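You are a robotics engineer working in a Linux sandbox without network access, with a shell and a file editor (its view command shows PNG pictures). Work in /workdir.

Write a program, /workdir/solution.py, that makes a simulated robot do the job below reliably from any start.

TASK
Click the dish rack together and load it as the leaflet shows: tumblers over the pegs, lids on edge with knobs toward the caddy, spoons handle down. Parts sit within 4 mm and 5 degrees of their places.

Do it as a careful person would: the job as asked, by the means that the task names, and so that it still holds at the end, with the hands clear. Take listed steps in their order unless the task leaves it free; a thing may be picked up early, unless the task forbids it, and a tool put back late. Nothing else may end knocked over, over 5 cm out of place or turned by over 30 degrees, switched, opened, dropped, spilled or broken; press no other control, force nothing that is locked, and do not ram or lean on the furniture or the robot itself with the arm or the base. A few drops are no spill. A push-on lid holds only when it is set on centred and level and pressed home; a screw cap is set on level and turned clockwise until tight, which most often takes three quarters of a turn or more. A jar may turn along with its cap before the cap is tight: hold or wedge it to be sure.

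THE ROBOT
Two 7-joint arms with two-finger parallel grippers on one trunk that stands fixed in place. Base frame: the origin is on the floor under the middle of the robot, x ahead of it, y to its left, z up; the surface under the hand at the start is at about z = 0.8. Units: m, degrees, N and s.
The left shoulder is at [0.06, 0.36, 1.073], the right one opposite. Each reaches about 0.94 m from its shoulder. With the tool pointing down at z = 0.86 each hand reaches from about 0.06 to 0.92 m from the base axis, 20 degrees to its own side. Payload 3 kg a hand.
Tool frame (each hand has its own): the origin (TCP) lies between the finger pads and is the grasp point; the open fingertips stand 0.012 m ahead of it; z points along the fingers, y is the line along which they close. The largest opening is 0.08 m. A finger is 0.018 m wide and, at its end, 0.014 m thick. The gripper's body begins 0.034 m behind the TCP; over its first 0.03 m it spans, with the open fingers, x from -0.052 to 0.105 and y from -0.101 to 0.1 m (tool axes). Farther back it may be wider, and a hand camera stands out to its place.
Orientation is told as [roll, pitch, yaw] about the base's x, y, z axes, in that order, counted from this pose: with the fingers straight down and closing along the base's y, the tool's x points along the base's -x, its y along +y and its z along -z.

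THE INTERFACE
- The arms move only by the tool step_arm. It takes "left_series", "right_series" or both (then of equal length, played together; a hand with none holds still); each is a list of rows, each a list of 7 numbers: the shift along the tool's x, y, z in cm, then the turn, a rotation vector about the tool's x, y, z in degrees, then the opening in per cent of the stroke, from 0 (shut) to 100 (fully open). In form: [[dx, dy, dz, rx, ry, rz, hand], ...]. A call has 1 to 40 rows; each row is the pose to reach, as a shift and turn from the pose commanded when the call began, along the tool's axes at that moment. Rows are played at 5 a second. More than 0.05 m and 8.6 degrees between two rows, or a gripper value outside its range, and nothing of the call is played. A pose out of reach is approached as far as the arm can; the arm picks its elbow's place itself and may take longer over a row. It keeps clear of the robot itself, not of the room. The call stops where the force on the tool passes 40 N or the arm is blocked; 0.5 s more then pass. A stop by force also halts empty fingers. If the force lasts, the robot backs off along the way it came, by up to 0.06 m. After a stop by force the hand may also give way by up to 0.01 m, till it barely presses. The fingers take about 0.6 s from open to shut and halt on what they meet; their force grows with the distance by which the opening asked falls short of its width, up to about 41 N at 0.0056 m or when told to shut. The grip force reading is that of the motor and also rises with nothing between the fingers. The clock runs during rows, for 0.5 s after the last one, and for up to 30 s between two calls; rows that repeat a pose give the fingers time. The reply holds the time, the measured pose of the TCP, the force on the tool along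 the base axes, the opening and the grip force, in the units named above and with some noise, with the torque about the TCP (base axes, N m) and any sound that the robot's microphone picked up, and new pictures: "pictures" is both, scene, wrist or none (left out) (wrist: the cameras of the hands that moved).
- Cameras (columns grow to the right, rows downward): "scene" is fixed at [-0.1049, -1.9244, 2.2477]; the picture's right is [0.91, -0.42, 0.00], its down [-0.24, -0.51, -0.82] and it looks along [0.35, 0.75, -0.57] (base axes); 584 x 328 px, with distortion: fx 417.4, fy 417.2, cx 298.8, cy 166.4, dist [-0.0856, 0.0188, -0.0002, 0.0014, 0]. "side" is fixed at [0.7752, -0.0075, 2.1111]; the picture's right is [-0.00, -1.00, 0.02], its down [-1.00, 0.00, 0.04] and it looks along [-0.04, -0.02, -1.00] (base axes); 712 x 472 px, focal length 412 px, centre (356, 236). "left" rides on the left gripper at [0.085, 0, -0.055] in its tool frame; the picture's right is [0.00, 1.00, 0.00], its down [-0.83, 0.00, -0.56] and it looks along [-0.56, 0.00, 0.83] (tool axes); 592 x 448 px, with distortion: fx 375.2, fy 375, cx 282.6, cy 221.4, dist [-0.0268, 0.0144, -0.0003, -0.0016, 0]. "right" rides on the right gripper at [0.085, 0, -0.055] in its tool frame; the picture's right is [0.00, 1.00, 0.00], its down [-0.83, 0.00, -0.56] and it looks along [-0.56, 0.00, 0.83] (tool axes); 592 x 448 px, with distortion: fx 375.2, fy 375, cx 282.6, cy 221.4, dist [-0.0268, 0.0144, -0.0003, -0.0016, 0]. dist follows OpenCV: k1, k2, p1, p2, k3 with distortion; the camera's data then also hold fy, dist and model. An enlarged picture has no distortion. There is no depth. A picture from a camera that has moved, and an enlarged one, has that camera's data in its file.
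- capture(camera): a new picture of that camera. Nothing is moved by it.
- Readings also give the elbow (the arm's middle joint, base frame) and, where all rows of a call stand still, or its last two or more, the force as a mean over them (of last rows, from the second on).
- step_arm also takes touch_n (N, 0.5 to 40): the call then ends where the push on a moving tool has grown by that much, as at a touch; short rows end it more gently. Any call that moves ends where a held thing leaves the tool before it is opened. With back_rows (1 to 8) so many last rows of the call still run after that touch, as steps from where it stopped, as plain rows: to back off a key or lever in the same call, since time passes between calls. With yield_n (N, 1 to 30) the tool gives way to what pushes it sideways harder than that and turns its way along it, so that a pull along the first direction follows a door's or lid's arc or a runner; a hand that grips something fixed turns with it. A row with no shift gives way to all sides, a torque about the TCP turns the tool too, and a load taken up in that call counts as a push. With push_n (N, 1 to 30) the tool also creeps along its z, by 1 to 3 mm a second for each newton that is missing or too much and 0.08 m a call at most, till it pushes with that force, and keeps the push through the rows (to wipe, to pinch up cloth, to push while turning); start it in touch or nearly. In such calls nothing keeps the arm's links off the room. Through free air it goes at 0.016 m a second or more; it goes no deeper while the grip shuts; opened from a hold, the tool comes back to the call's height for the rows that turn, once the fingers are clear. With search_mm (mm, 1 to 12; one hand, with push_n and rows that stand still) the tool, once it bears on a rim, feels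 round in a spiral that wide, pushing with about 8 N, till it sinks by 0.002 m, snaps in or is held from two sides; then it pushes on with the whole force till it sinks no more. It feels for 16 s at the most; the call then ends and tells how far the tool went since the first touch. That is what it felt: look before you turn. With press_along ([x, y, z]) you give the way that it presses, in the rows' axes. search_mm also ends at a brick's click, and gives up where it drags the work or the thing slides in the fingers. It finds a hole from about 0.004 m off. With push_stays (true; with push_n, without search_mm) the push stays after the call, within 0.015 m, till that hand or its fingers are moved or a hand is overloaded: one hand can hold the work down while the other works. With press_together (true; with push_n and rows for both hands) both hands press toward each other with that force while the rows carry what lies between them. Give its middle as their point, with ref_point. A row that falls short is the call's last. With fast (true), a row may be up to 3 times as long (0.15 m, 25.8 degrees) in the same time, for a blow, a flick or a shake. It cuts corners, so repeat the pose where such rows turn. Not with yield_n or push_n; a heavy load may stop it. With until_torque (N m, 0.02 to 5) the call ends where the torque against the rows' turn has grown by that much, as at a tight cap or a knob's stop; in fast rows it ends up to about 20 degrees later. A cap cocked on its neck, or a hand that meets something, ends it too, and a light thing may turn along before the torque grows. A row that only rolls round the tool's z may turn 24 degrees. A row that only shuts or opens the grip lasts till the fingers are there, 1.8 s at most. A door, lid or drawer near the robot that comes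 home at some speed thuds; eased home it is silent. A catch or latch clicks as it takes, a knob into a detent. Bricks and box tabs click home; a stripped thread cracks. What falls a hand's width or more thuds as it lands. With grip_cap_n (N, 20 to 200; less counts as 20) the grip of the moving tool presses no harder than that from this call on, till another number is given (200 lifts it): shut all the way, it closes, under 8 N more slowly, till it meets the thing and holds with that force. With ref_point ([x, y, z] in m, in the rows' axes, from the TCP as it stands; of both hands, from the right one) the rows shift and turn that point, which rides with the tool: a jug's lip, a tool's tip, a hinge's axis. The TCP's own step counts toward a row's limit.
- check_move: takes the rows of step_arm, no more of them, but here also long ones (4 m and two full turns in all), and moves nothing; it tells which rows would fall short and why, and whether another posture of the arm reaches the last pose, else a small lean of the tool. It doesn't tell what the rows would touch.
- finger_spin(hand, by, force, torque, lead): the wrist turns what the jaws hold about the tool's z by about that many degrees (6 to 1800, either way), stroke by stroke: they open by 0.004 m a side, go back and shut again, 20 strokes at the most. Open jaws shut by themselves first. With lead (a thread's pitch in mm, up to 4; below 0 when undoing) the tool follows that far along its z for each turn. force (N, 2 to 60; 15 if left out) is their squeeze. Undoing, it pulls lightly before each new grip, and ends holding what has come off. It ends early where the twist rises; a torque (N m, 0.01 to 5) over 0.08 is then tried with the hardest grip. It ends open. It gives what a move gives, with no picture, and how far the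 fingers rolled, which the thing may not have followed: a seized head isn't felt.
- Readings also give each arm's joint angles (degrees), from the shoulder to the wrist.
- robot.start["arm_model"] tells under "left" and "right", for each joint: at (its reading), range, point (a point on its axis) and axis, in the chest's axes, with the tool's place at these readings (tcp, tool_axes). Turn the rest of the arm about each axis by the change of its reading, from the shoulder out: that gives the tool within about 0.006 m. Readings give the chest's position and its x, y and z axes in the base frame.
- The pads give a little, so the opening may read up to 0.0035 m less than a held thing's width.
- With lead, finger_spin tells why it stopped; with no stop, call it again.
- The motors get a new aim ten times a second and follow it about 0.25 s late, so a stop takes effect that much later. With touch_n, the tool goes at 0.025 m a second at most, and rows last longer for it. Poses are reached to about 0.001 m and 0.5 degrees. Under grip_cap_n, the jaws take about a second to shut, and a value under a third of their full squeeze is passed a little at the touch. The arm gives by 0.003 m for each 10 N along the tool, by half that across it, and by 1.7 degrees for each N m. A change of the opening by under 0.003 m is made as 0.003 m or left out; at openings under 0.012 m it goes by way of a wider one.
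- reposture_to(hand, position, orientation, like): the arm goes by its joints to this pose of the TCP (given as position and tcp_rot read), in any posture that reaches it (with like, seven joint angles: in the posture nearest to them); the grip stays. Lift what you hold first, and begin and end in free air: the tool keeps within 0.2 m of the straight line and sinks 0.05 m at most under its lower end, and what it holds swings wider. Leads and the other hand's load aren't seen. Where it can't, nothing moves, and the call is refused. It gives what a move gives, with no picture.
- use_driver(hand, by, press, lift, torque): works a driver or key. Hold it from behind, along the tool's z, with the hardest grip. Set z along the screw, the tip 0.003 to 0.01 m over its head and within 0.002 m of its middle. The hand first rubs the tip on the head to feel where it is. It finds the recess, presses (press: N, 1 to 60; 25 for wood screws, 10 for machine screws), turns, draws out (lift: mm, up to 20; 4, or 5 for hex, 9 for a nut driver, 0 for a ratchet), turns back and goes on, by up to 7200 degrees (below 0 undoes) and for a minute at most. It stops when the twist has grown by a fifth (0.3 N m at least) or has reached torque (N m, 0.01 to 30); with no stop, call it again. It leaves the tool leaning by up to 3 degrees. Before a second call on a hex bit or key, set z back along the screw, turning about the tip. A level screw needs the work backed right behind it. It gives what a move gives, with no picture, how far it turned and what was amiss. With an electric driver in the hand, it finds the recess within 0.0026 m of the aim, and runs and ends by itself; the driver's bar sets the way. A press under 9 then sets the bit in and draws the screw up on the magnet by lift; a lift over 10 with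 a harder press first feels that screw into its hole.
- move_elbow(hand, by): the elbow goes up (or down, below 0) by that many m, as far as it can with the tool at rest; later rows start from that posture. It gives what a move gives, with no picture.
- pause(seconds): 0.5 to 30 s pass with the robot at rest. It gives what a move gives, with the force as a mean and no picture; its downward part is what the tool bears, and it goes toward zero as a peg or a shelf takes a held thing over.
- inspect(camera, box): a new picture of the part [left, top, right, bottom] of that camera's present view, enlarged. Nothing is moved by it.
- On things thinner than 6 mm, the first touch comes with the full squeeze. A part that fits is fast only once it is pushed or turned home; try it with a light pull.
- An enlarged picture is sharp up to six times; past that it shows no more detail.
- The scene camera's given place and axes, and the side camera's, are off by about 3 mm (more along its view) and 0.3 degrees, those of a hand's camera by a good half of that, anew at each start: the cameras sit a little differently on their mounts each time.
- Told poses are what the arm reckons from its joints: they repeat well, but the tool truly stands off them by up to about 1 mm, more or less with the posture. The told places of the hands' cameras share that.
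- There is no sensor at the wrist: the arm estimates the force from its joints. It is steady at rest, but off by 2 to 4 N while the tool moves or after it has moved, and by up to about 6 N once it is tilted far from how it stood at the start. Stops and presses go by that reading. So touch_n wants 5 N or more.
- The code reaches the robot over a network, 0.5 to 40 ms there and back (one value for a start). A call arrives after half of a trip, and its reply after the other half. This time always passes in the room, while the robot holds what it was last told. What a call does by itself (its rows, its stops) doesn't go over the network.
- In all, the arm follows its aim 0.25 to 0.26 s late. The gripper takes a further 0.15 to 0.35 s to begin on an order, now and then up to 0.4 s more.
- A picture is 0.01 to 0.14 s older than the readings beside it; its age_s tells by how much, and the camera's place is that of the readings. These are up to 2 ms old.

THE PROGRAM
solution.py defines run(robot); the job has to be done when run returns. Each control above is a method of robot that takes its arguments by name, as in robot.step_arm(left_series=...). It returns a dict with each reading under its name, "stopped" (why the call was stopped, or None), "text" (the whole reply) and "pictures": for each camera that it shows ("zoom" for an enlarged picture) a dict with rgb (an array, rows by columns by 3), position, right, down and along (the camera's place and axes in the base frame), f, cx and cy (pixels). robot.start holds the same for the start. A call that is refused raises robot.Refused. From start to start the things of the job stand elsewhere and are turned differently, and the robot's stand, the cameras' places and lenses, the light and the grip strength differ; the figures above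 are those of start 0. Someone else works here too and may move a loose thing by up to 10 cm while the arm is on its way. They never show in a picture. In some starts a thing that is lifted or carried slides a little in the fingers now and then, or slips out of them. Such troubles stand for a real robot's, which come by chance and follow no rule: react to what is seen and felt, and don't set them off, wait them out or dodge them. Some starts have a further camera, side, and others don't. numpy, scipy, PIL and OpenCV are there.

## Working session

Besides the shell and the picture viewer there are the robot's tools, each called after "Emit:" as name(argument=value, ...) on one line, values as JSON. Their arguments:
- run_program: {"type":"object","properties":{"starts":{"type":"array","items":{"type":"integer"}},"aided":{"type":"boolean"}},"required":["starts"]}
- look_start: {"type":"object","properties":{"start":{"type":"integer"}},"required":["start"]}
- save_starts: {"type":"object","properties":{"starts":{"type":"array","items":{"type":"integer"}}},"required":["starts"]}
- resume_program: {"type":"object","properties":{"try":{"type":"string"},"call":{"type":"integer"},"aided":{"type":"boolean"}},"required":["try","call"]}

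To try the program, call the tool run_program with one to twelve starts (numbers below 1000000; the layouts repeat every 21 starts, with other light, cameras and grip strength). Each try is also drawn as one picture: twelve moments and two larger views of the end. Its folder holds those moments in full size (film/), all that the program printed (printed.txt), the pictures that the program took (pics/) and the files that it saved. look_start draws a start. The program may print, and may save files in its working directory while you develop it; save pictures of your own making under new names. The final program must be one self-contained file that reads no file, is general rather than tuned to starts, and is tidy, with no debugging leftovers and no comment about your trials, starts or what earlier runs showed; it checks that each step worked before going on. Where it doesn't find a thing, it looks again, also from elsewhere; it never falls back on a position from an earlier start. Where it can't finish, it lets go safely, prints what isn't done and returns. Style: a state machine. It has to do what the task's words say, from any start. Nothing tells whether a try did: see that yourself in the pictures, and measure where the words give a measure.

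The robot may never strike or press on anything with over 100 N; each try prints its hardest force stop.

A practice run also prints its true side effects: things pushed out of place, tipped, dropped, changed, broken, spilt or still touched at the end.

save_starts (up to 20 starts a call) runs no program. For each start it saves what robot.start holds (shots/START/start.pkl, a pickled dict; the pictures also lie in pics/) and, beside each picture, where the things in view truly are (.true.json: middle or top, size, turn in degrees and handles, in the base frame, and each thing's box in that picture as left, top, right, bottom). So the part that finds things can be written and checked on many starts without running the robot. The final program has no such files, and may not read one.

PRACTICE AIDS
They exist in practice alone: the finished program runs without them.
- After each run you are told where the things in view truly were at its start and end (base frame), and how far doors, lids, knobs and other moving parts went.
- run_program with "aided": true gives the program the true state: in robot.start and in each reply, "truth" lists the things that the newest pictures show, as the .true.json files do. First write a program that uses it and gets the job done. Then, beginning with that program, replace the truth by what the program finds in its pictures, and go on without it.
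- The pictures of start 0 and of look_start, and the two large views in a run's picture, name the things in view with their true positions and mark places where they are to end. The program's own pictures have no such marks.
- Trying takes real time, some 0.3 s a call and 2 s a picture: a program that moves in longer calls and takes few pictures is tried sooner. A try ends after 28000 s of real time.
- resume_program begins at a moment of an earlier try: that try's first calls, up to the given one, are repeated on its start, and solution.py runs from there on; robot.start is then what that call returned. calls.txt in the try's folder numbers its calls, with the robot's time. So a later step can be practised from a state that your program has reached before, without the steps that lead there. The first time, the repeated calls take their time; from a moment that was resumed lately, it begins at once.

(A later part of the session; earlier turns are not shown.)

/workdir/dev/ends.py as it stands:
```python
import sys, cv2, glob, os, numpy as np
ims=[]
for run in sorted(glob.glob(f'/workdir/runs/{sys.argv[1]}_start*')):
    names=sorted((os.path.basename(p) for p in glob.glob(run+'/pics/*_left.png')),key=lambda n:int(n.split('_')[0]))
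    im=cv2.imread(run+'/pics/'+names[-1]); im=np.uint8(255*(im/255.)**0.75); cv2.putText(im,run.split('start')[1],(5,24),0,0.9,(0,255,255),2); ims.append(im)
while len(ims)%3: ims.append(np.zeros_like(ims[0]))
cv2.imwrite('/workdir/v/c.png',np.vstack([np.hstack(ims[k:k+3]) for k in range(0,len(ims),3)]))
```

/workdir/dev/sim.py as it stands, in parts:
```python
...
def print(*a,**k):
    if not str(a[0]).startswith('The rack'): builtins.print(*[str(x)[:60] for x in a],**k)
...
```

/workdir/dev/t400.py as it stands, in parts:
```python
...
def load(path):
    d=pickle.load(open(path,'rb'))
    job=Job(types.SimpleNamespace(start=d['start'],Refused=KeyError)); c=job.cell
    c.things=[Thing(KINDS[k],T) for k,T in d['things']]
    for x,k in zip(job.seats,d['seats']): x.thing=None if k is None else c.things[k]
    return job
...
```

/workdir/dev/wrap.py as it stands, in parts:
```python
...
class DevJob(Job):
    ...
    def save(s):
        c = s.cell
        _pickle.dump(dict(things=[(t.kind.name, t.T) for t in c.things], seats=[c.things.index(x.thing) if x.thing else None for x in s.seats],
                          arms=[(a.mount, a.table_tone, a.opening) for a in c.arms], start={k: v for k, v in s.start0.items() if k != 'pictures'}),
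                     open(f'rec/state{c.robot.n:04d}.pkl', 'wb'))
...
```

```bash
cd /workdir && cmp solution.py sol_v17.py && echo same && python dev/ends.py 075 && ls -d runs/075_start* | sed 's/runs\///' | OMP_NUM_THREADS=1 xargs -P 2 -n 1 python dev/t452.py | sort
```

```text
same
402 review 2.5/1.2 2.5/1.2 1.3/0.8 2.1/1.9 1.9/0.5/0.6 3.0/0.3/0.6 2.0/0.3/0.5 2.2/0.2/2.2 1.9/0.3/0.9
403 review 2.9/0.8 2.8/1.3 1.9/2.4 1.6/2.3 3.7/1.2/1.4 1.7/0.9/1.0 2.1/0.7/0.8 1.8/0.2/1.3 1.4/0.5/1.0
404 review 3.7/2.5 1.8/0.5 0.8/0.5 1.1/0.5 2.1/0.9/1.0 2.4/0.7/0.9 2.5/0.4/0.7 2.4/0.5/1.1 2.6/0.3/0.6
405 review 2.1/0.8 2.9/2.0 1.2/1.3 1.2/0.5 2.2/0.9/0.9 1.9/0.6/0.6 1.2/0.4/0.5 1.9/0.9/1.8 1.9/0.1/0.5
406 review 2.2/0.8 2.3/1.0 1.0/0.2 1.8/0.4 2.4/0.9/3.0 2.9/0.9/0.9 2.2/0.4/0.4 2.2/0.2/0.3 2.3/0.2/1.4
407 review 2.2/1.0 2.0/0.9 1.1/1.0 1.1/0.2 1.4/0.5/0.6 1.2/0.6/0.7 1.3/0.2/0.2 1.1/0.3/0.3 1.4/0.1/1.0
408 review 3.0/1.5 2.8/1.6 1.5/0.6 1.6/1.1 1.0/0.8/0.8 2.1/0.9/1.0 1.7/0.5/0.7 2.2/1.1/1.5 2.0/0.2/0.6
409 review 2.2/1.2 2.5/0.9 1.2/0.9 1.8/1.8 2.9/0.2/0.5 2.2/0.5/0.5 1.9/0.2/0.2 2.7/0.5/0.7 1.7/0.3/0.6
410 review 2.8/2.2 2.6/1.5 1.5/1.8 2.2/2.5 2.3/0.7/0.7 1.9/0.7/0.7 1.2/0.5/0.5 0.9/0.5/0.6 2.7/0.1/0.9
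411 review 4.1/2.5 2.2/1.0 1.5/0.9 1.9/0.5 1.8/0.6/0.7 1.9/1.0/1.0 1.6/0.4/0.4 2.6/0.5/0.6 1.2/0.2/1.8
412 review 2.7/1.4 2.5/1.2 1.8/1.8 1.8/2.3 1.9/0.4/0.5 1.7/1.2/1.2 2.0/0.6/0.6 2.1/0.3/1.5 1.7/0.1/1.2
413 review 3.0/2.0 2.8/1.4 1.2/0.5 0.8/0.4 1.7/0.6/0.9 2.0/0.7/0.7 1.7/0.5/0.5 1.3/0.4/1.0 2.0/0.2/0.9
```

View /workdir/v/c.png

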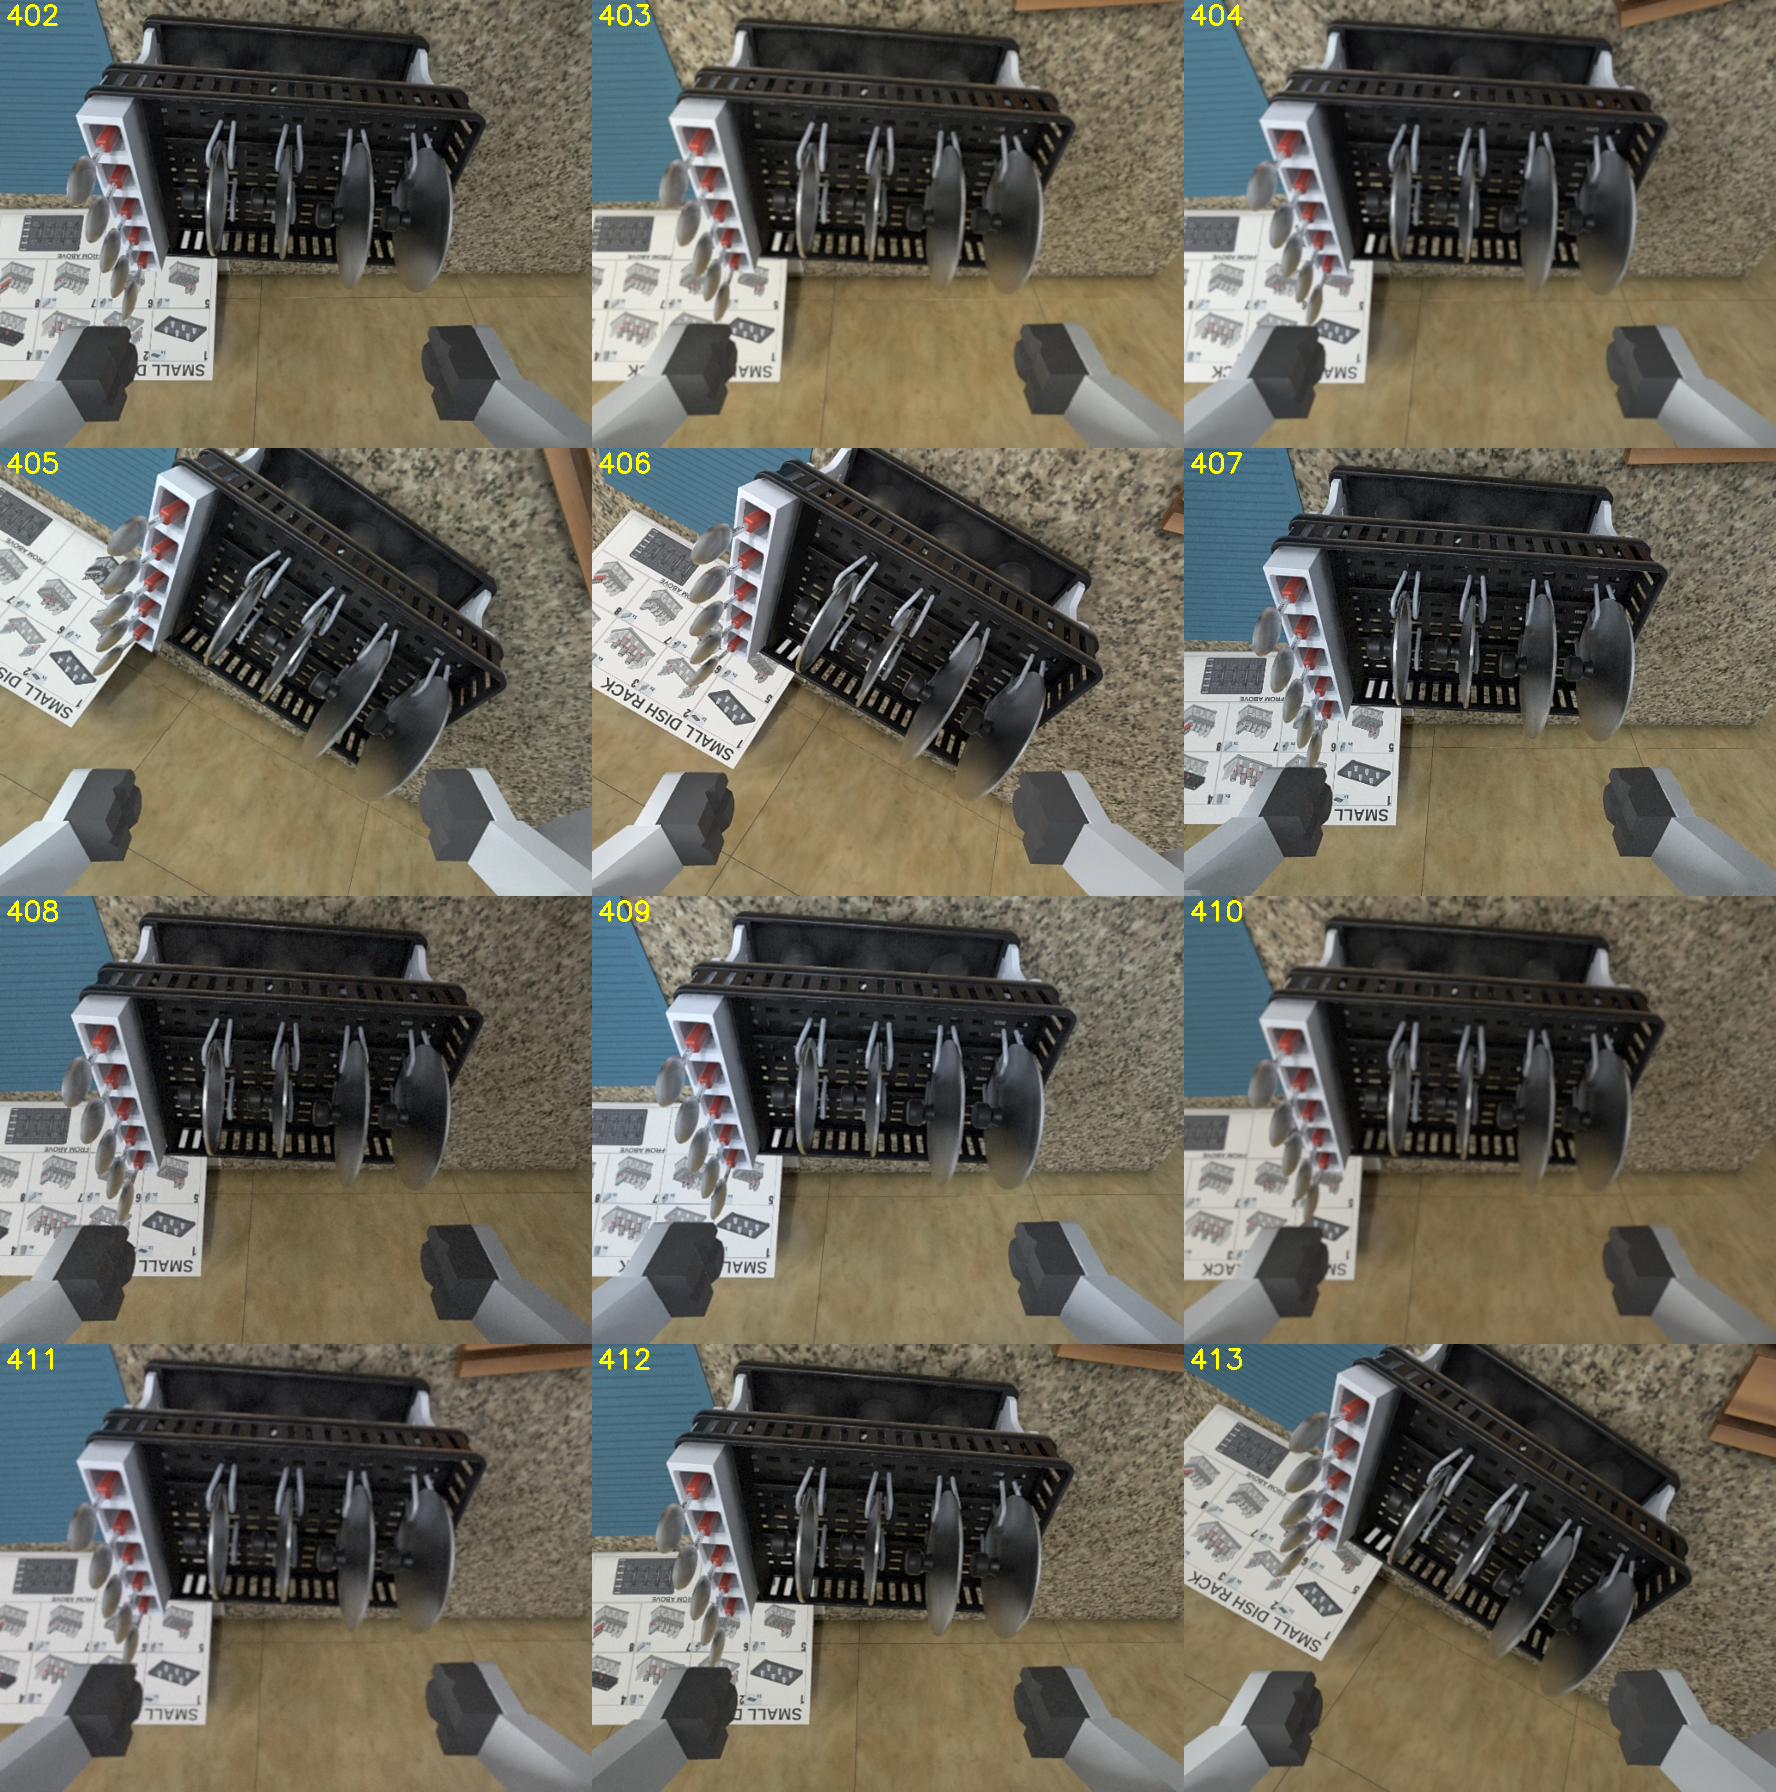

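```bash
cd /workdir && cat dev/t452.py && cat dev/ends.py && ls runs/075_start411 runs/075_start411/film && cat runs/075_start411/printed.txt && cat runs/075_start404/printed.txt
```

```text
exec(open('/workdir/dev/scene.py').read())
import sys
run=sys.argv[1]; arms=calibrated(run); names=runpics(run); num=[int(n.split('_')[0]) for n in names]
rv=picviews(run,arms,names[-4:])
# the rack: where the review cameras aim
A=sum(np.eye(3)-np.outer(v.T[:3,2],v.T[:3,2]) for v in rv); b=sum((np.eye(3)-np.outer(v.T[:3,2],v.T[:3,2]))@v.T[:3,3] for v in rv); c=np.linalg.solve(A,b)
seats=leaflet(); seats[0].thing=Thing(BASE,pose(*c[:2],TABLE,rz=-4))
for s in seats[1:]: s.thing=Thing(s.kind,s.T)
job=Job.__new__(Job); job.seats=seats; job.move=None; job.cell=types.SimpleNamespace(things=job.rack)
for _ in range(2): m=fit(rv,[Guess([seats[9].thing],RACK_SLACK)],job.cell.things,rv[0],reach=0.012)[0]; job.shift_rack(m.move)
def txt(s): d,t,a=s.miss(s.thing); return f'{d*1000:.1f}/{t:.1f}'+(f'/{a:.1f}' if s.kind is SPOON else '')
out=[]
for s in seats:
    if s.roomy: job.match(rv,s.thing,[s.T,*(s.T@l for l in s.leans)],SEATED_SLACK); out.append(txt(s))
print(run[-3:],'review',*out)
pairs=[k for k in range(len(names)-1) if num[k+1]==num[k]+1]
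checks=[k for k in pairs if k-2 in pairs and k-4 in pairs and k+2 not in pairs and 5<num[k]-num[k-2]<10]
if len(checks)==19:
    out=[]; keep=[s.thing.T for s in seats]
    for i,k in enumerate(checks,1):
        s=seats[i]
        if not s.roomy: continue
        for x,T in zip(seats,keep): x.thing.T=T
        job.cell.things=job.rack[:i+1]; v=picviews(run,arms,names[k:k+2]); th=s.thing; s.thing=None
        later=[x.thing for x in seats[i+1:]]
        for x in seats[i+1:]: x.thing=None
        job.move=True; job.parks=False
        job.match(v,th,[s.T@l for l in s.leans],SEATED_SLACK); s.thing=th; out.append(txt(s))
        for x,t in zip(seats[i+1:],later): x.thing=t
    print(run[-3:],'checks',*out)
import sys, cv2, glob, os, numpy as np
ims=[]
for run in sorted(glob.glob(f'/workdir/runs/{sys.argv[1]}_start*')):
    names=sorted((os.path.basename(p) for p in glob.glob(run+'/pics/*_left.png')),key=lambda n:int(n.split('_')[0]))
    im=cv2.imread(run+'/pics/'+names[-1]); im=np.uint8(255*(im/255.)**0.75); cv2.putText(im,run.split('start')[1],(5,24),0,0.9,(0,255,255),2); ims.append(im)
while len(ims)%3: ims.append(np.zeros_like(ims[0]))
cv2.imwrite('/workdir/v/c.png',np.vstack([np.hstack(ims[k:k+3]) for k in range(0,len(ims),3)]))
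runs/075_start411:
calls.txt
film
film.png
pics
printed.txt
solution.py

runs/075_start411/film:
00_0s.png
01_69s.png
02_104s.png
03_149s.png
04_213s.png
05_303s.png
06_378s.png
07_526s.png
08_721s.png
09_908s.png
10_1083s.png
11_1253s.png
approach: the tumbler is no longer where it was
grasp: the spoon has left the hand
The rack is clicked together and loaded.
grasp: the large lid has left the hand
grasp: the spoon has left the hand
The rack is clicked together and loaded.
```

```bash
cd /workdir && ls dev | tail -60 && tail -3 runs/075_start411/calls.txt | cut -c1-200 && tail -3 runs/075_start404/calls.txt | cut -c1-200 && tail -3 runs/075_start403/calls.txt | cut -c1-200 && cat mk.sh && grep -n "def leaflet" -A48 solution.py && grep -n "class Seat" -A45 solution.py
```

```text
t300c.py
t4.py
t400.py
t401.py
t402.py
t403.py
t404.py
t410.py
t411.py
t412.py
t413.py
t414.py
t415.py
t416.py
t42.py
t420.py
t421.py
t422.py
t423.py
t424.py
t425.py
t426.py
t427.py
t428.py
t429.py
t43.py
t430.py
t431.py
t44.py
t440.py
t441.py
t442.py
t443.py
t444.py
t445.py
t446.py
t447.py
t448.py
t449.py
t45.py
t450.py
t451.py
t452.py
t46.py
t5.py
t6.py
t7.py
t8.py
t9.py
tcrop.py
tdiag.py
top.py
tr.sh
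track.py
tum.py
tumb.py
weak.py
why.py
wrap.py
xlib.py
780 1245.4 s reposture_to
781 1252.2 s reposture_to
782 1253.0 s reposture_to
729 1171.8 s reposture_to
730 1179.3 s reposture_to
731 1180.0 s reposture_to
651 1057.4 s reposture_to
652 1068.2 s reposture_to
653 1068.9 s reposture_to
#!/bin/bash
cat src/*.py "$@" > solution.py
526:def leaflet():
527-    """The seats in the order in which they are filled. The caddy's bay is at the basket's -y end."""
528-    home = [pose(z=-0.003)]
529-    base = Seat("base", BASE)
530-    basket = Seat("basket", BASKET, base, pose(z=0.142), home)
531-    caddy = Seat("caddy", CADDY, basket, pose(0, -0.155, 0.019), home)
532-    return [base,
533-            *(Seat(f"end panel {n}", PANEL, base, pose(0, y, 0.032), home) for n, y in enumerate((0.168, -0.168), 1)),
534-            *(Seat(f"tumbler {n}", TUMBLER, base, pose(x / 1000, y / 1000, 0.014), home)
535-              for n, (x, y) in enumerate(PEGS, 1)),
536-            basket, *(lid_seat(n, basket) for n in range(1, 5)),
537-            caddy, *(spoon_seat(n, caddy) for n in range(1, 6))]
538-
539-
540-# ---------------------------------------------------------------- pictures
541-
542-GLOBE = unit([p for p in itertools.product(range(-2, 3), repeat=3) if any(p)])
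543-LYING_SLACK = (0.01, 0.01, 0.0005, 0.3, 0.3, 8)
544-FALLEN_SLACK = (0.01, 0.01, 0.01, 10, 10, 10)
545-ASLANT_SLACK = (0.004, 0.004, 0.003, 3, 3, 3)
546-VIEW_SLACK = (0.0004, 0.0004, 0.0004, 0.06, 0.06, 0.06)
547-OTHER_ARM_SLACK = (0.0015, 0.0015, 0.001, 0.2, 0.2, 0.2)
548-
549-
550-class View:
551-    """A picture of a hand camera, with the balls of the robot that may stand in it."""
552-
553-    def __init__(self, picture, arm, balls):
554-        self.rgb = np.ascontiguousarray(picture["rgb"])
555-        self.height, self.width = self.rgb.shape[:2]
556-        self.focal = np.array([picture["f"], picture.get("fy", picture["f"])], float)
557-        self.centre = np.array([picture["cx"], picture["cy"]], float) - 0.5
558-        self.dist = np.array(picture.get("dist", np.zeros(5)), float)
559-        self.told = np.eye(4)
560-        axes = np.column_stack([picture[k] for k in ("right", "down", "along")])
561-        self.told[:3, :3] = Rotation.from_matrix(axes).as_matrix()
562-        self.told[:3, 3] = picture["position"]
563-        self.arm = arm
564-        self.robot_depth = np.full((self.height, self.width), np.inf, np.float32)
565-        centres, radii = self.local(balls[0]), balls[1] + 0.003
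566-        for k in np.argsort(-centres[:, 2]):
567-            if centres[k, 2] > 0:
568-                self.fill(self.robot_depth, centres[k] + radii[k] * GLOBE, centres[k, 2])
569-
570-    @property
571-    def T(self):
572-        return self.told @ self.arm.mount
573-
574-    def local(self, points):
460:class Seat:
461-    """A place in the leaflet: a pose on the thing in another seat.
462-
463-    Counted from it, entries are the poses that the hand may aim for and leans those that a thing may settle in.
464-    Play is by how much a thing may miss it and still count as in it; a panel is in once it has clicked.
465-    """
466-    name: str
467-    kind: Kind
468-    carrier: "Seat" = None
469-    offset: np.ndarray = None
470-    entries: list = ()
471-    play: tuple = (0.0035, 4.0, 4.0)
472-    leans: tuple = (pose(),)
473-    thing: Thing = None
474-    attempts: int = 0
475-    touch_ups: int = 0
476-    clicked: bool = False
477-
478-    @property
479-    def T(self):
480-        return self.carrier.thing.T @ self.offset
481-
482-    @property
483-    def roomy(self):
484-        return len(self.leans) > 1
485-
486-    @property
487-    def askew(self):
488-        """Whether a thing stands in it, but not squarely."""
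489-        return bool(self.roomy and self.thing) and np.greater(self.miss(self.thing), SQUARE).any()
490-
491-    def miss(self, thing):
492-        """How far the thing's middle is from its place, by how much it leans, and by how much it is turned in all."""
493-        tilt = angle(thing.T[:3, 2], self.T[:3, 2])
494-        return (norm(thing.middle - carry(self.T, self.kind.solid.middle)), tilt,
495-                tilt if self.kind.twins is ROUND else apart(thing.T, self.T)[1])
496-
497-    def handicap(self, T):
498-        """A thing that may go in under any turn is best set as the leaflet draws it."""
499-        return apart(T, self.T)[1] / 3 if len(self.entries) > 1 else 0.0
500-
501-    def takes(self, thing):
502-        return self.clicked if self.kind is PANEL else np.less(self.miss(thing), self.play).all()
503-
504-
505-def lid_seat(number, basket):
```

```bash
cd /workdir && grep -l "truth" dev/*.py | xargs ls -lt | head -10; ls -t runs | head -24
```

```text
-rw-r--r-- 1 agent agent 2726 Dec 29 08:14 dev/e63.py
-rw-r--r-- 1 agent agent 1761 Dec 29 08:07 dev/e62.py
-rw-r--r-- 1 agent agent 1761 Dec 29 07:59 dev/e61.py
-rw-r--r-- 1 agent agent 1629 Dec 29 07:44 dev/e60.py
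-rw-r--r-- 1 agent agent  988 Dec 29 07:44 dev/mkstate.py
-rw-r--r-- 1 agent agent 7275 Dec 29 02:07 dev/wrap.py
-rw-r--r-- 1 agent agent 1327 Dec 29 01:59 dev/t425.py
-rw-r--r-- 1 agent agent 1343 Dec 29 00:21 dev/e50.py
-rw-r--r-- 1 agent agent 1418 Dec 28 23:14 dev/e41.py
-rw-r--r-- 1 agent agent 1459 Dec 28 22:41 dev/track.py
075_start411
075_start408
075_start402
075_start410
075_start404
075_start403
075_start409
075_start412
075_start407
075_start406
075_start405
075_start413
074_start390
074_start392
074_start386
074_start379
073_start392
072_start392
071_start392
070_start392
068_start391
068_start392
068_start395
068_start401
```

```bash
cd /workdir && cat dev/e63.py && sed -n 503,525p solution.py && ls shots | head -3 && python - <<'E'
import json,glob
f=sorted(glob.glob('/workdir/shots/0/**/*.true.json',recursive=True))
print(f)
d=json.load(open(f[0]))
print(json.dumps(d)[:1500])
E
```

```text
RESUME = '/workdir/dev/state0420.pkl'
def true_lid(job, seat, t):
    b = [x for x in t if 'basket' in x['name']]; ls = [x for x in t if 'lid' in x['name']]
    if not b or not ls: return '?'
    x = min(ls, key=lambda x: norm(np.array(x['centre']) - seat.T[:3, 3]))
    d = carry(inv(pose(*b[0]['centre'][:2], 0, rz=b[0]['yaw'] - 180)), np.array(x['centre'])) - (0, seat.offset[1, 3] - 0.019, 0)
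    return f"[x{d[0]*1000:.0f} ahead{-d[1]*1000:.1f} z{d[2]*1000-1000:.0f} lean{x['tilt']-90}]"
def cycle(job, seat, grips, down, ahead, back):
    c = job.cell; foot = seat.offset[2, 3] - 0.031
    seat.entries = [pose(0, -foot - down / 1000, ahead / 1000, rx=-back) @ pose(y=foot)]
    thing = seat.thing
    move = cheapest(c, thing, getattr(seat.kind, grips), [seat.T @ seat.entries[0]], seat.handicap, LIFT_IN_PLACE, thing.T)
    if not move: print(seat.name, grips, 'no move'); return
    job.move, job.entry = replace(move, in_place=True), inv(seat.T) @ move.end
    job.parks = False; seat.thing = None; job.jams = 0; job.in_doubt = False; job.head = ''
    state = job.approach; out = []
    while state.__name__ != 'choose':
        name = state.__name__; f0 = move.arm.read('force'); state = state()
        if name == 'insert': out += [R1(move.arm.read('force') - f0, 1), 'STOP' * bool(c.reading['stopped']), true_lid(job, seat, c.robot.capture(camera=move.arm.other.side)['truth'])]
    print(seat.name, grips, down, ahead, back, *out, '->', true_lid(job, seat, c.robot.truth), 'seen %.1f' % seat.miss(thing)[1])
    seat.thing = thing; job.move = None
MODE = [None]
_release = DevJob.release
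def release_(s):
    arm = s.move.arm; ws = []
    if MODE[0] == 'steps':
        for opening in np.arange(arm.width + 0.0035, s.move.leave.grip.opening - 0.003, 0.0032):
            arm.set_jaws(opening); ws.append(arm.width)
    if MODE[0] == 'lower':
        ahead = s.seat.T[:3, 2]
        arm.set_jaws(arm.width + 0.0035); ws.append(arm.width)
        arm.nudge(-0.005 * ahead, pace=0.002)
        arm.set_jaws(arm.width + 0.008); ws.append(arm.width)
        arm.nudge(0.008 * ahead, pace=0.001)
    LOG('widths', R1(ws))
    return _release(s)
release_.__name__ = 'release'; DevJob.release = release_
def safe(job, seat, *a):
    thing = seat.thing
    try: cycle(job, seat, *a)
    except Trouble as e:
        print('trouble', e); arm = job.move.arm; arm.load = None; arm.set_jaws(0.021); arm.nudge((0, 0, 0.1), pace=0.02); arm.set_jaws(0.08)
        seat.thing = thing; thing.T = seat.T @ seat.leans[0]; job.move = None; job.review()
def EXP(job):
    job.review()
    for k in range(6):
        for MODE[0] in ('steps', 'lower'):
            print(MODE[0], end=' '); safe(job, job.seats[13], 'spares', 1, 3, 2)


def lid_seat(number, basket):
    """A lid stands on two rails. It is set down with its foot well forward, so that it settles nearly upright."""
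    kind, height = (LARGE_LID, 0.0985) if number < 3 else (SMALL_LID, 0.0813)
    foot = height - 0.031
    entry = pose(0, -foot - 0.001, 0.003, rx=-2) @ pose(y=foot)
    leans = [pose(0, -foot, ahead, rx=turn) @ pose(y=foot) for ahead, turn in ((0, 3), (-0.005, 10), (0.001, -7))]
    leans += [pose(side, 0.006) @ leans[0] for side in (-0.038, 0.038)]
    return Seat(f"lid {number}", kind, basket, pose(0, LID_SLOTS[number - 1] / 1000, height, rx=90), [entry],
                (0.014, 15, 15), leans)


def spoon_seat(number, caddy):
    """A spoon stands loosely in its compartment: it may lean any way, and its bowl may face sideways."""
    leans = [pose(rx=rx, ry=ry) @ pose(rz=turn) for turn in (0, 90)
             for rx, ry in ((0, 0), (6, 0), (-6, 0), (0, 5), (0, -5), (7, 6), (7, -6), (-7, 6), (-7, -6))]
    entries = [pose(z=z, rz=turn) for z, turns in ((0.001, (0, -2, -4)), (0.003, (-10, -20)), (0.014, (-21, -34)))
               for turn in turns]
    return Seat(f"spoon {number}", SPOON, caddy, pose(0.12 - 0.04 * number, 0, 0.005, rz=180), entries,
                (0.018, 20, 180), leans)


0
1
10
['/workdir/shots/0/pics/000_left.true.json', '/workdir/shots/0/pics/000_right.true.json', '/workdir/shots/0/pics/000_scene.true.json', '/workdir/shots/0/pics/000_side.true.json']
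{"time_s": 0.0, "things": [{"name": "rack base", "centre": [0.881, -0.001, 0.829], "size": [0.22, 0.36, 0.059], "yaw": -80.0, "tilt": 0, "foot_top_z": [0.8, 0.859], "box": [-1, 92, 270, 350]}, {"name": "small tumbler", "centre": [0.469, -0.372, 0.844], "size": [0.058, 0.058, 0.08], "yaw": -93.0, "tilt": 180, "foot_top_z": [0.804, 0.884]}, {"name": "small tumbler", "centre": [0.465, -0.477, 0.844], "size": [0.058, 0.058, 0.08], "yaw": -93.0, "tilt": 180, "foot_top_z": [0.804, 0.884]}, {"name": "small tumbler", "centre": [0.46, -0.582, 0.844], "size": [0.058, 0.058, 0.08], "yaw": -93.0, "tilt": 180, "foot_top_z": [0.804, 0.884]}, {"name": "small tumbler", "centre": [0.564, -0.376, 0.844], "size": [0.058, 0.058, 0.08], "yaw": -93.0, "tilt": 180, "foot_top_z": [0.804, 0.884]}, {"name": "small tumbler", "centre": [0.56, -0.481, 0.844], "size": [0.058, 0.058, 0.08], "yaw": -93.0, "tilt": 180, "foot_top_z": [0.804, 0.884]}, {"name": "small tumbler", "centre": [0.555, -0.586, 0.844], "size": [0.058, 0.058, 0.08], "yaw": -93.0, "tilt": 180, "foot_top_z": [0.804, 0.884]}, {"name": "rack basket", "centre": [0.877, 0.356, 0.837], "size": [0.22, 0.36, 0.075], "yaw": -93.0, "tilt": 0, "foot_top_z": [0.8, 0.875], "box": [336, 98, 595, 369]}, {"name": "large washed lid", "centre": [0.858, -0.404, 0.823], "size": [0.15, 0.15, 0.038], "yaw": -93.0, "tilt": 0, "foot_top_z": [0.804, 0.842]}, {"name": "large washed lid", "centre": [0.85, -0.589, 0.823], "size": [0.15, 0.15, 0.038], "yaw": -93.0, 
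```

```bash
cd /workdir && tail -16 runs/075_start411/calls.txt | cut -c1-120; cat > dev/probe.py <<'E'
import numpy as np
def run(robot):
    seen = {}
    lists = [robot.start.get('truth', [])]
    for camera in ('left', 'right', 'scene'):
        lists.append(robot.capture(camera=camera).get('truth', []))
    for t in lists:
        for x in t:
            seen[(x['name'], tuple(np.round(x['centre'], 2)))] = x
    things = list(seen.values())
    b = next(x for x in things if 'basket' in x['name'])
    a = np.radians(b['yaw'] - 180)
    R = np.array([[np.cos(a), np.sin(a)], [-np.sin(a), np.cos(a)]])
    for x in sorted(things, key=lambda x: x['name']):
        d = R @ (np.array(x['centre'][:2]) - b['centre'][:2]) * 1000
        if np.abs(d).max() < 250:
            print(f"{x['name']:20s} x{d[0]:7.1f} y{d[1]:7.1f} z{x['centre'][2]:.3f} turn {(x['yaw'] - b['yaw'] + 180) % 360 - 180:5.0f} tilt {x['tilt']}")
E
cp dev/probe.py solution.py; grep -n "^LID_SLOTS\|^PEGS" sol_v17.py
```

```text
767 1225.2 s reposture_to
768 1227.8 s reposture_to
769 1229.3 s step_arm
770 1232.0 s reposture_to
771 1232.0 s capture
772 1234.6 s reposture_to
773 1234.6 s capture
774 1237.5 s reposture_to
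775 1238.2 s step_arm
776 1240.6 s reposture_to
777 1240.6 s capture
778 1243.1 s reposture_to
779 1243.1 s capture
780 1245.4 s reposture_to
781 1252.2 s reposture_to
782 1253.0 s reposture_to
377:PEGS = [(x, y) for x in (48, -48) for y in (100, 0, -100)]
387:LID_SLOTS = (146, 76, 6, -64)
```

Emit:
resume_program(try="075_start411", call=782, aided=true)

```text
start 411: the program ran to its end; ended at 1251 s after 3 calls; force stops 0; side effects: none; picture: runs/076_start411/film.png
truly, at the start (base frame, m): rack base middle [0.738, -0.05, 0.829], turned 180.0 degrees; small tumbler middle [0.47, -0.35, 0.844], turned -88.0 degrees; small tumbler middle [0.473, -0.455, 0.844], turned -88.0 degrees; small tumbler middle [0.476, -0.56, 0.844], turned -88.0 degrees; small tumbler middle [0.565, -0.347, 0.844], turned -88.0 degrees; small tumbler middle [0.568, -0.452, 0.844], turned -88.0 degrees; small tumbler middle [0.571, -0.557, 0.844], turned -88.0 degrees; rack basket middle [0.907, 0.381, 0.837], turned -170.0 degrees; large washed lid middle [0.861, -0.354, 0.823], turned -88.0 degrees; large washed lid middle [0.866, -0.539, 0.823], turned -88.0 degrees; small washed lid middle [0.691, -0.364, 0.823], turned -88.0 degrees; small washed lid middle [0.699, -0.605, 0.823], turned 93.0 degrees; spoon caddy middle [0.55, 0.454, 0.842], turned -19.0 degrees; red-handled spoon middle [0.519, 0.115, 0.805], turned 99.0 degrees; red-handled spoon middle [0.52, 0.026, 0.805], turned 84.0 degrees; red-handled spoon middle [0.496, -0.057, 0.805], turned 92.0 degrees
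truly, at the end (base frame, m): rack base middle [0.759, -0.051, 0.829], turned 176.0 degrees; small tumbler middle [0.806, -0.055, 0.854], turned -28.0 degrees; small tumbler middle [0.719, 0.052, 0.854], turned -108.0 degrees; small tumbler middle [0.704, -0.148, 0.854], turned 12.0 degrees; small tumbler middle [0.815, 0.046, 0.854], turned -171.0 degrees; small tumbler middle [0.8, -0.153, 0.854], turned -136.0 degrees; small tumbler middle [0.712, -0.048, 0.854], turned -11.0 degrees; rack basket middle [0.76, -0.052, 0.979], turned 176.0 degrees; large washed lid middle [0.767, 0.072, 1.04], turned 176.0 degrees; large washed lid middle [0.763, 0.003, 1.04], turned 176.0 degrees; small washed lid middle [0.758, -0.067, 1.023], turned 176.0 degrees; small washed lid middle [0.754, -0.136, 1.023], turned -6.0 degrees; spoon caddy middle [0.75, -0.208, 1.003], turned 176.0 degrees; red-handled spoon middle [0.672, -0.201, 1.045], turned 177.0 degrees; red-handled spoon middle [0.712, -0.204, 1.045], turned 177.0 degrees; red-handled spoon middle [0.751, -0.206, 1.045], turned 177.0 degrees
large washed lid     x   -1.7 y  124.2 z1.040 turn     0 tilt 91
large washed lid     x   -0.8 y   55.1 z1.040 turn     0 tilt 91
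rack base            x   -1.1 y    0.9 z0.829 turn     0 tilt 0
rack basket          x    0.0 y    0.0 z0.979 turn     0 tilt 0
red-handled spoon    x  -77.4 y -154.8 z1.045 turn     1 tilt 0
red-handled spoon    x  -37.3 y -155.0 z1.045 turn     1 tilt 0
red-handled spoon    x    1.8 y -154.3 z1.045 turn     1 tilt 0
small tumbler        x   46.1 y    0.2 z0.854 turn   156 tilt 180
small tumbler        x  -48.2 y  100.9 z0.854 turn    76 tilt 180
small tumbler        x  -49.2 y  -99.7 z0.854 turn  -164 tilt 180
small tumbler        x   48.0 y  101.6 z0.854 turn    13 tilt 180
small tumbler        x   46.9 y  -98.0 z0.854 turn    48 tilt 180
small tumbler        x  -48.2 y    0.6 z0.854 turn   173 tilt 180
small washed lid     x   -0.9 y  -15.1 z1.023 turn     0 tilt 91
small washed lid     x   -0.1 y  -84.2 z1.023 turn   178 tilt 91
spoon caddy          x    0.9 y -156.3 z1.003 turn     0 tilt 0
```

Emit:
resume_program(try="075_start404", call=731, aided=true)

```text
start 404: the program ran to its end; ended at 1163 s after 3 calls; force stops 0; side effects: none; picture: runs/077_start404/film.png
truly, at the start (base frame, m): rack base middle [0.813, -0.056, 0.829], turned -79.0 degrees; small tumbler middle [0.463, -0.438, 0.844], turned -87.0 degrees; small tumbler middle [0.468, -0.543, 0.844], turned -87.0 degrees; small tumbler middle [0.473, -0.648, 0.844], turned -87.0 degrees; small tumbler middle [0.557, -0.433, 0.844], turned -87.0 degrees; small tumbler middle [0.563, -0.538, 0.844], turned -87.0 degrees; small tumbler middle [0.568, -0.643, 0.844], turned -87.0 degrees; rack basket middle [0.944, 0.342, 0.837], turned -57.0 degrees; large washed lid middle [0.848, -0.325, 0.822], turned 7.0 degrees; large washed lid middle [0.867, -0.663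, 0.823], turned -171.0 degrees; small washed lid middle [0.683, -0.447, 0.823], turned -87.0 degrees; small washed lid middle [0.675, -0.626, 0.823], turned -175.0 degrees; spoon caddy middle [0.494, 0.451, 0.842], turned 52.0 degrees; red-handled spoon middle [0.495, 0.025, 0.805], turned 98.0 degrees; red-handled spoon middle [0.52, -0.048, 0.805], turned 94.0 degrees; red-handled spoon middle [0.507, -0.115, 0.805], turned 88.0 degrees
truly, at the end (base frame, m): rack base middle [0.761, -0.05, 0.829], turned -4.0 degrees; small tumbler middle [0.809, -0.051, 0.854], turned 13.0 degrees; small tumbler middle [0.721, 0.053, 0.854], turned -76.0 degrees; small tumbler middle [0.707, -0.148, 0.854], turned 16.0 degrees; small tumbler middle [0.817, 0.049, 0.854], turned -167.0 degrees; small tumbler middle [0.803, -0.152, 0.854], turned -15.0 degrees; small tumbler middle [0.714, -0.046, 0.854], turned -62.0 degrees; rack basket middle [0.762, -0.051, 0.98], turned 176.0 degrees; large washed lid middle [0.77, 0.073, 1.04], turned 167.0 degrees; large washed lid middle [0.766, 0.002, 1.04], turned 179.0 degrees; small washed lid middle [0.761, -0.067, 1.02], turned 165.0 degrees; small washed lid middle [0.757, -0.135, 1.024], turned 177.0 degrees; spoon caddy middle [0.75, -0.204, 1.004], turned -3.0 degrees; red-handled spoon middle [0.49, -0.106, 0.805], turned -148.0 degrees; red-handled spoon middle [0.713, -0.203, 1.046], turned 178.0 degrees; red-handled spoon middle [0.752, -0.196, 1.046], turned 176.0 degrees
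large washed lid     x   -0.7 y  124.3 z1.040 turn    -9 tilt 91
large washed lid     x    0.3 y   53.1 z1.040 turn     3 tilt 93
rack base            x   -1.1 y    0.9 z0.829 turn  -180 tilt 0
rack basket          x    0.0 y    0.0 z0.980 turn     0 tilt 0
red-handled spoon    x  -38.3 y -155.0 z1.046 turn     2 tilt 0
red-handled spoon    x    0.1 y -145.3 z1.046 turn     0 tilt 3
small tumbler        x   46.9 y    3.3 z0.854 turn  -163 tilt 180
small tumbler        x  -48.2 y  100.9 z0.854 turn   108 tilt 180
small tumbler        x  -48.1 y -100.6 z0.854 turn  -160 tilt 180
small tumbler        x   47.9 y  103.6 z0.854 turn    17 tilt 180
small tumbler        x   47.9 y  -97.9 z0.854 turn   169 tilt 180
small tumbler        x  -48.2 y    1.6 z0.854 turn   122 tilt 180
small washed lid     x    0.1 y  -16.0 z1.020 turn   -11 tilt 100
small washed lid     x    0.9 y  -84.1 z1.024 turn     1 tilt 91
spoon caddy          x   -1.3 y -153.5 z1.004 turn  -179 tilt 0
```

```bash
cd /workdir && ./mk.sh && cmp solution.py sol_v17.py && cmp solution.py runs/075_start404/solution.py && echo restored; python - <<'E'
from PIL import Image
for s in (404,411):
    im=Image.open(f'/workdir/runs/075_start{s}/film.png'); print(im.size)
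E
```

```text
restored
(1280, 1000)
(1280, 1000)
```

View /workdir/runs/075_start404/film.png

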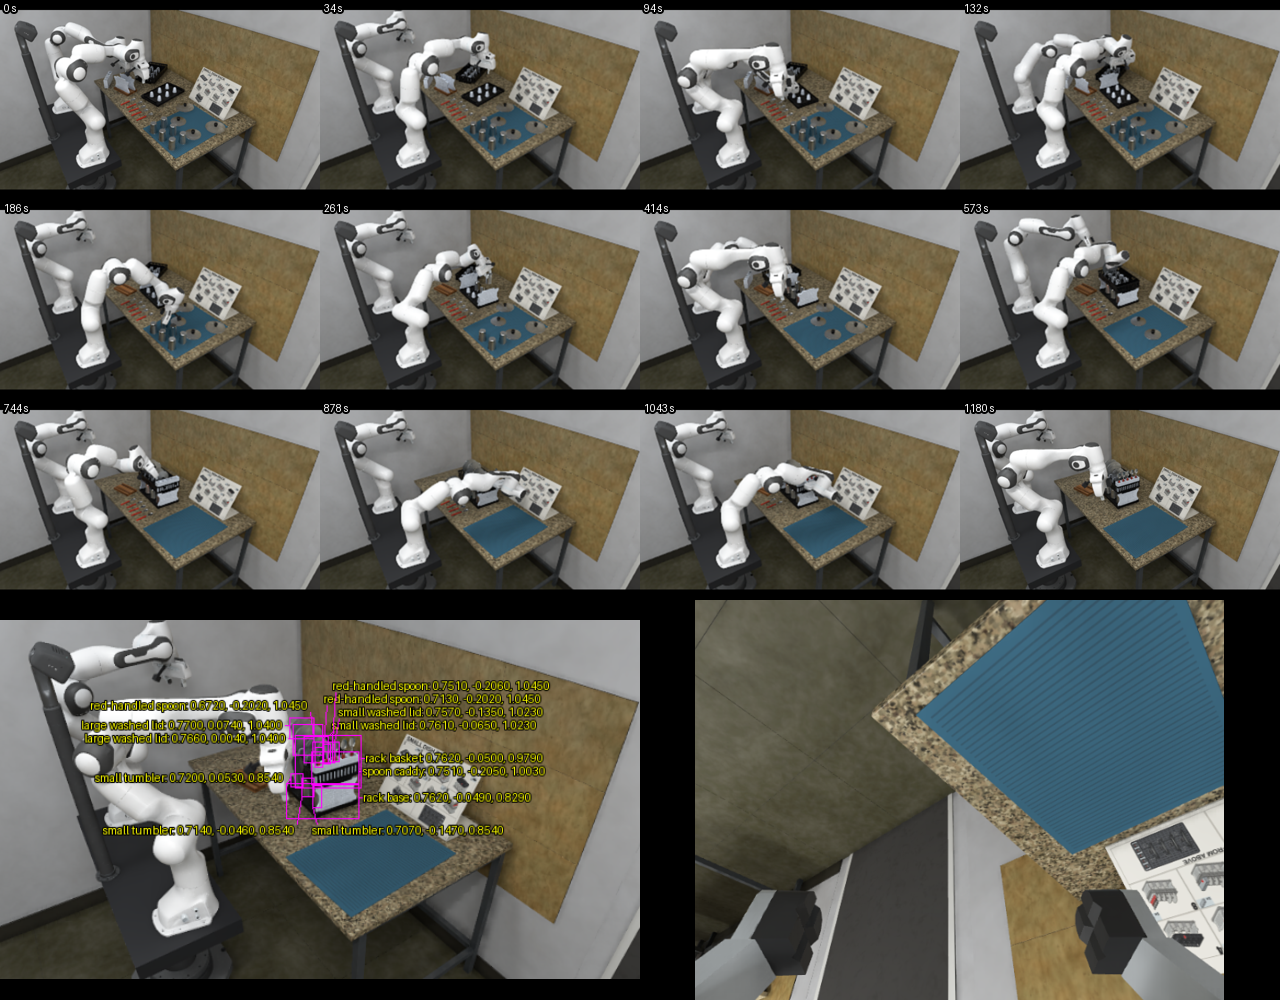

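```bash
cd /workdir && python - <<'E'
from PIL import Image
out=Image.new('RGB',(1560,2*780))
for k,s in enumerate((411,403)):
    im=Image.open(f'/workdir/runs/075_start{s}/film.png').crop((60,640,580,900)).resize((1560,780),Image.LANCZOS)
    out.paste(im,(0,780*k))
out.save('/workdir/v/ends_411_403.png')
E
```

```text
(no output)
```

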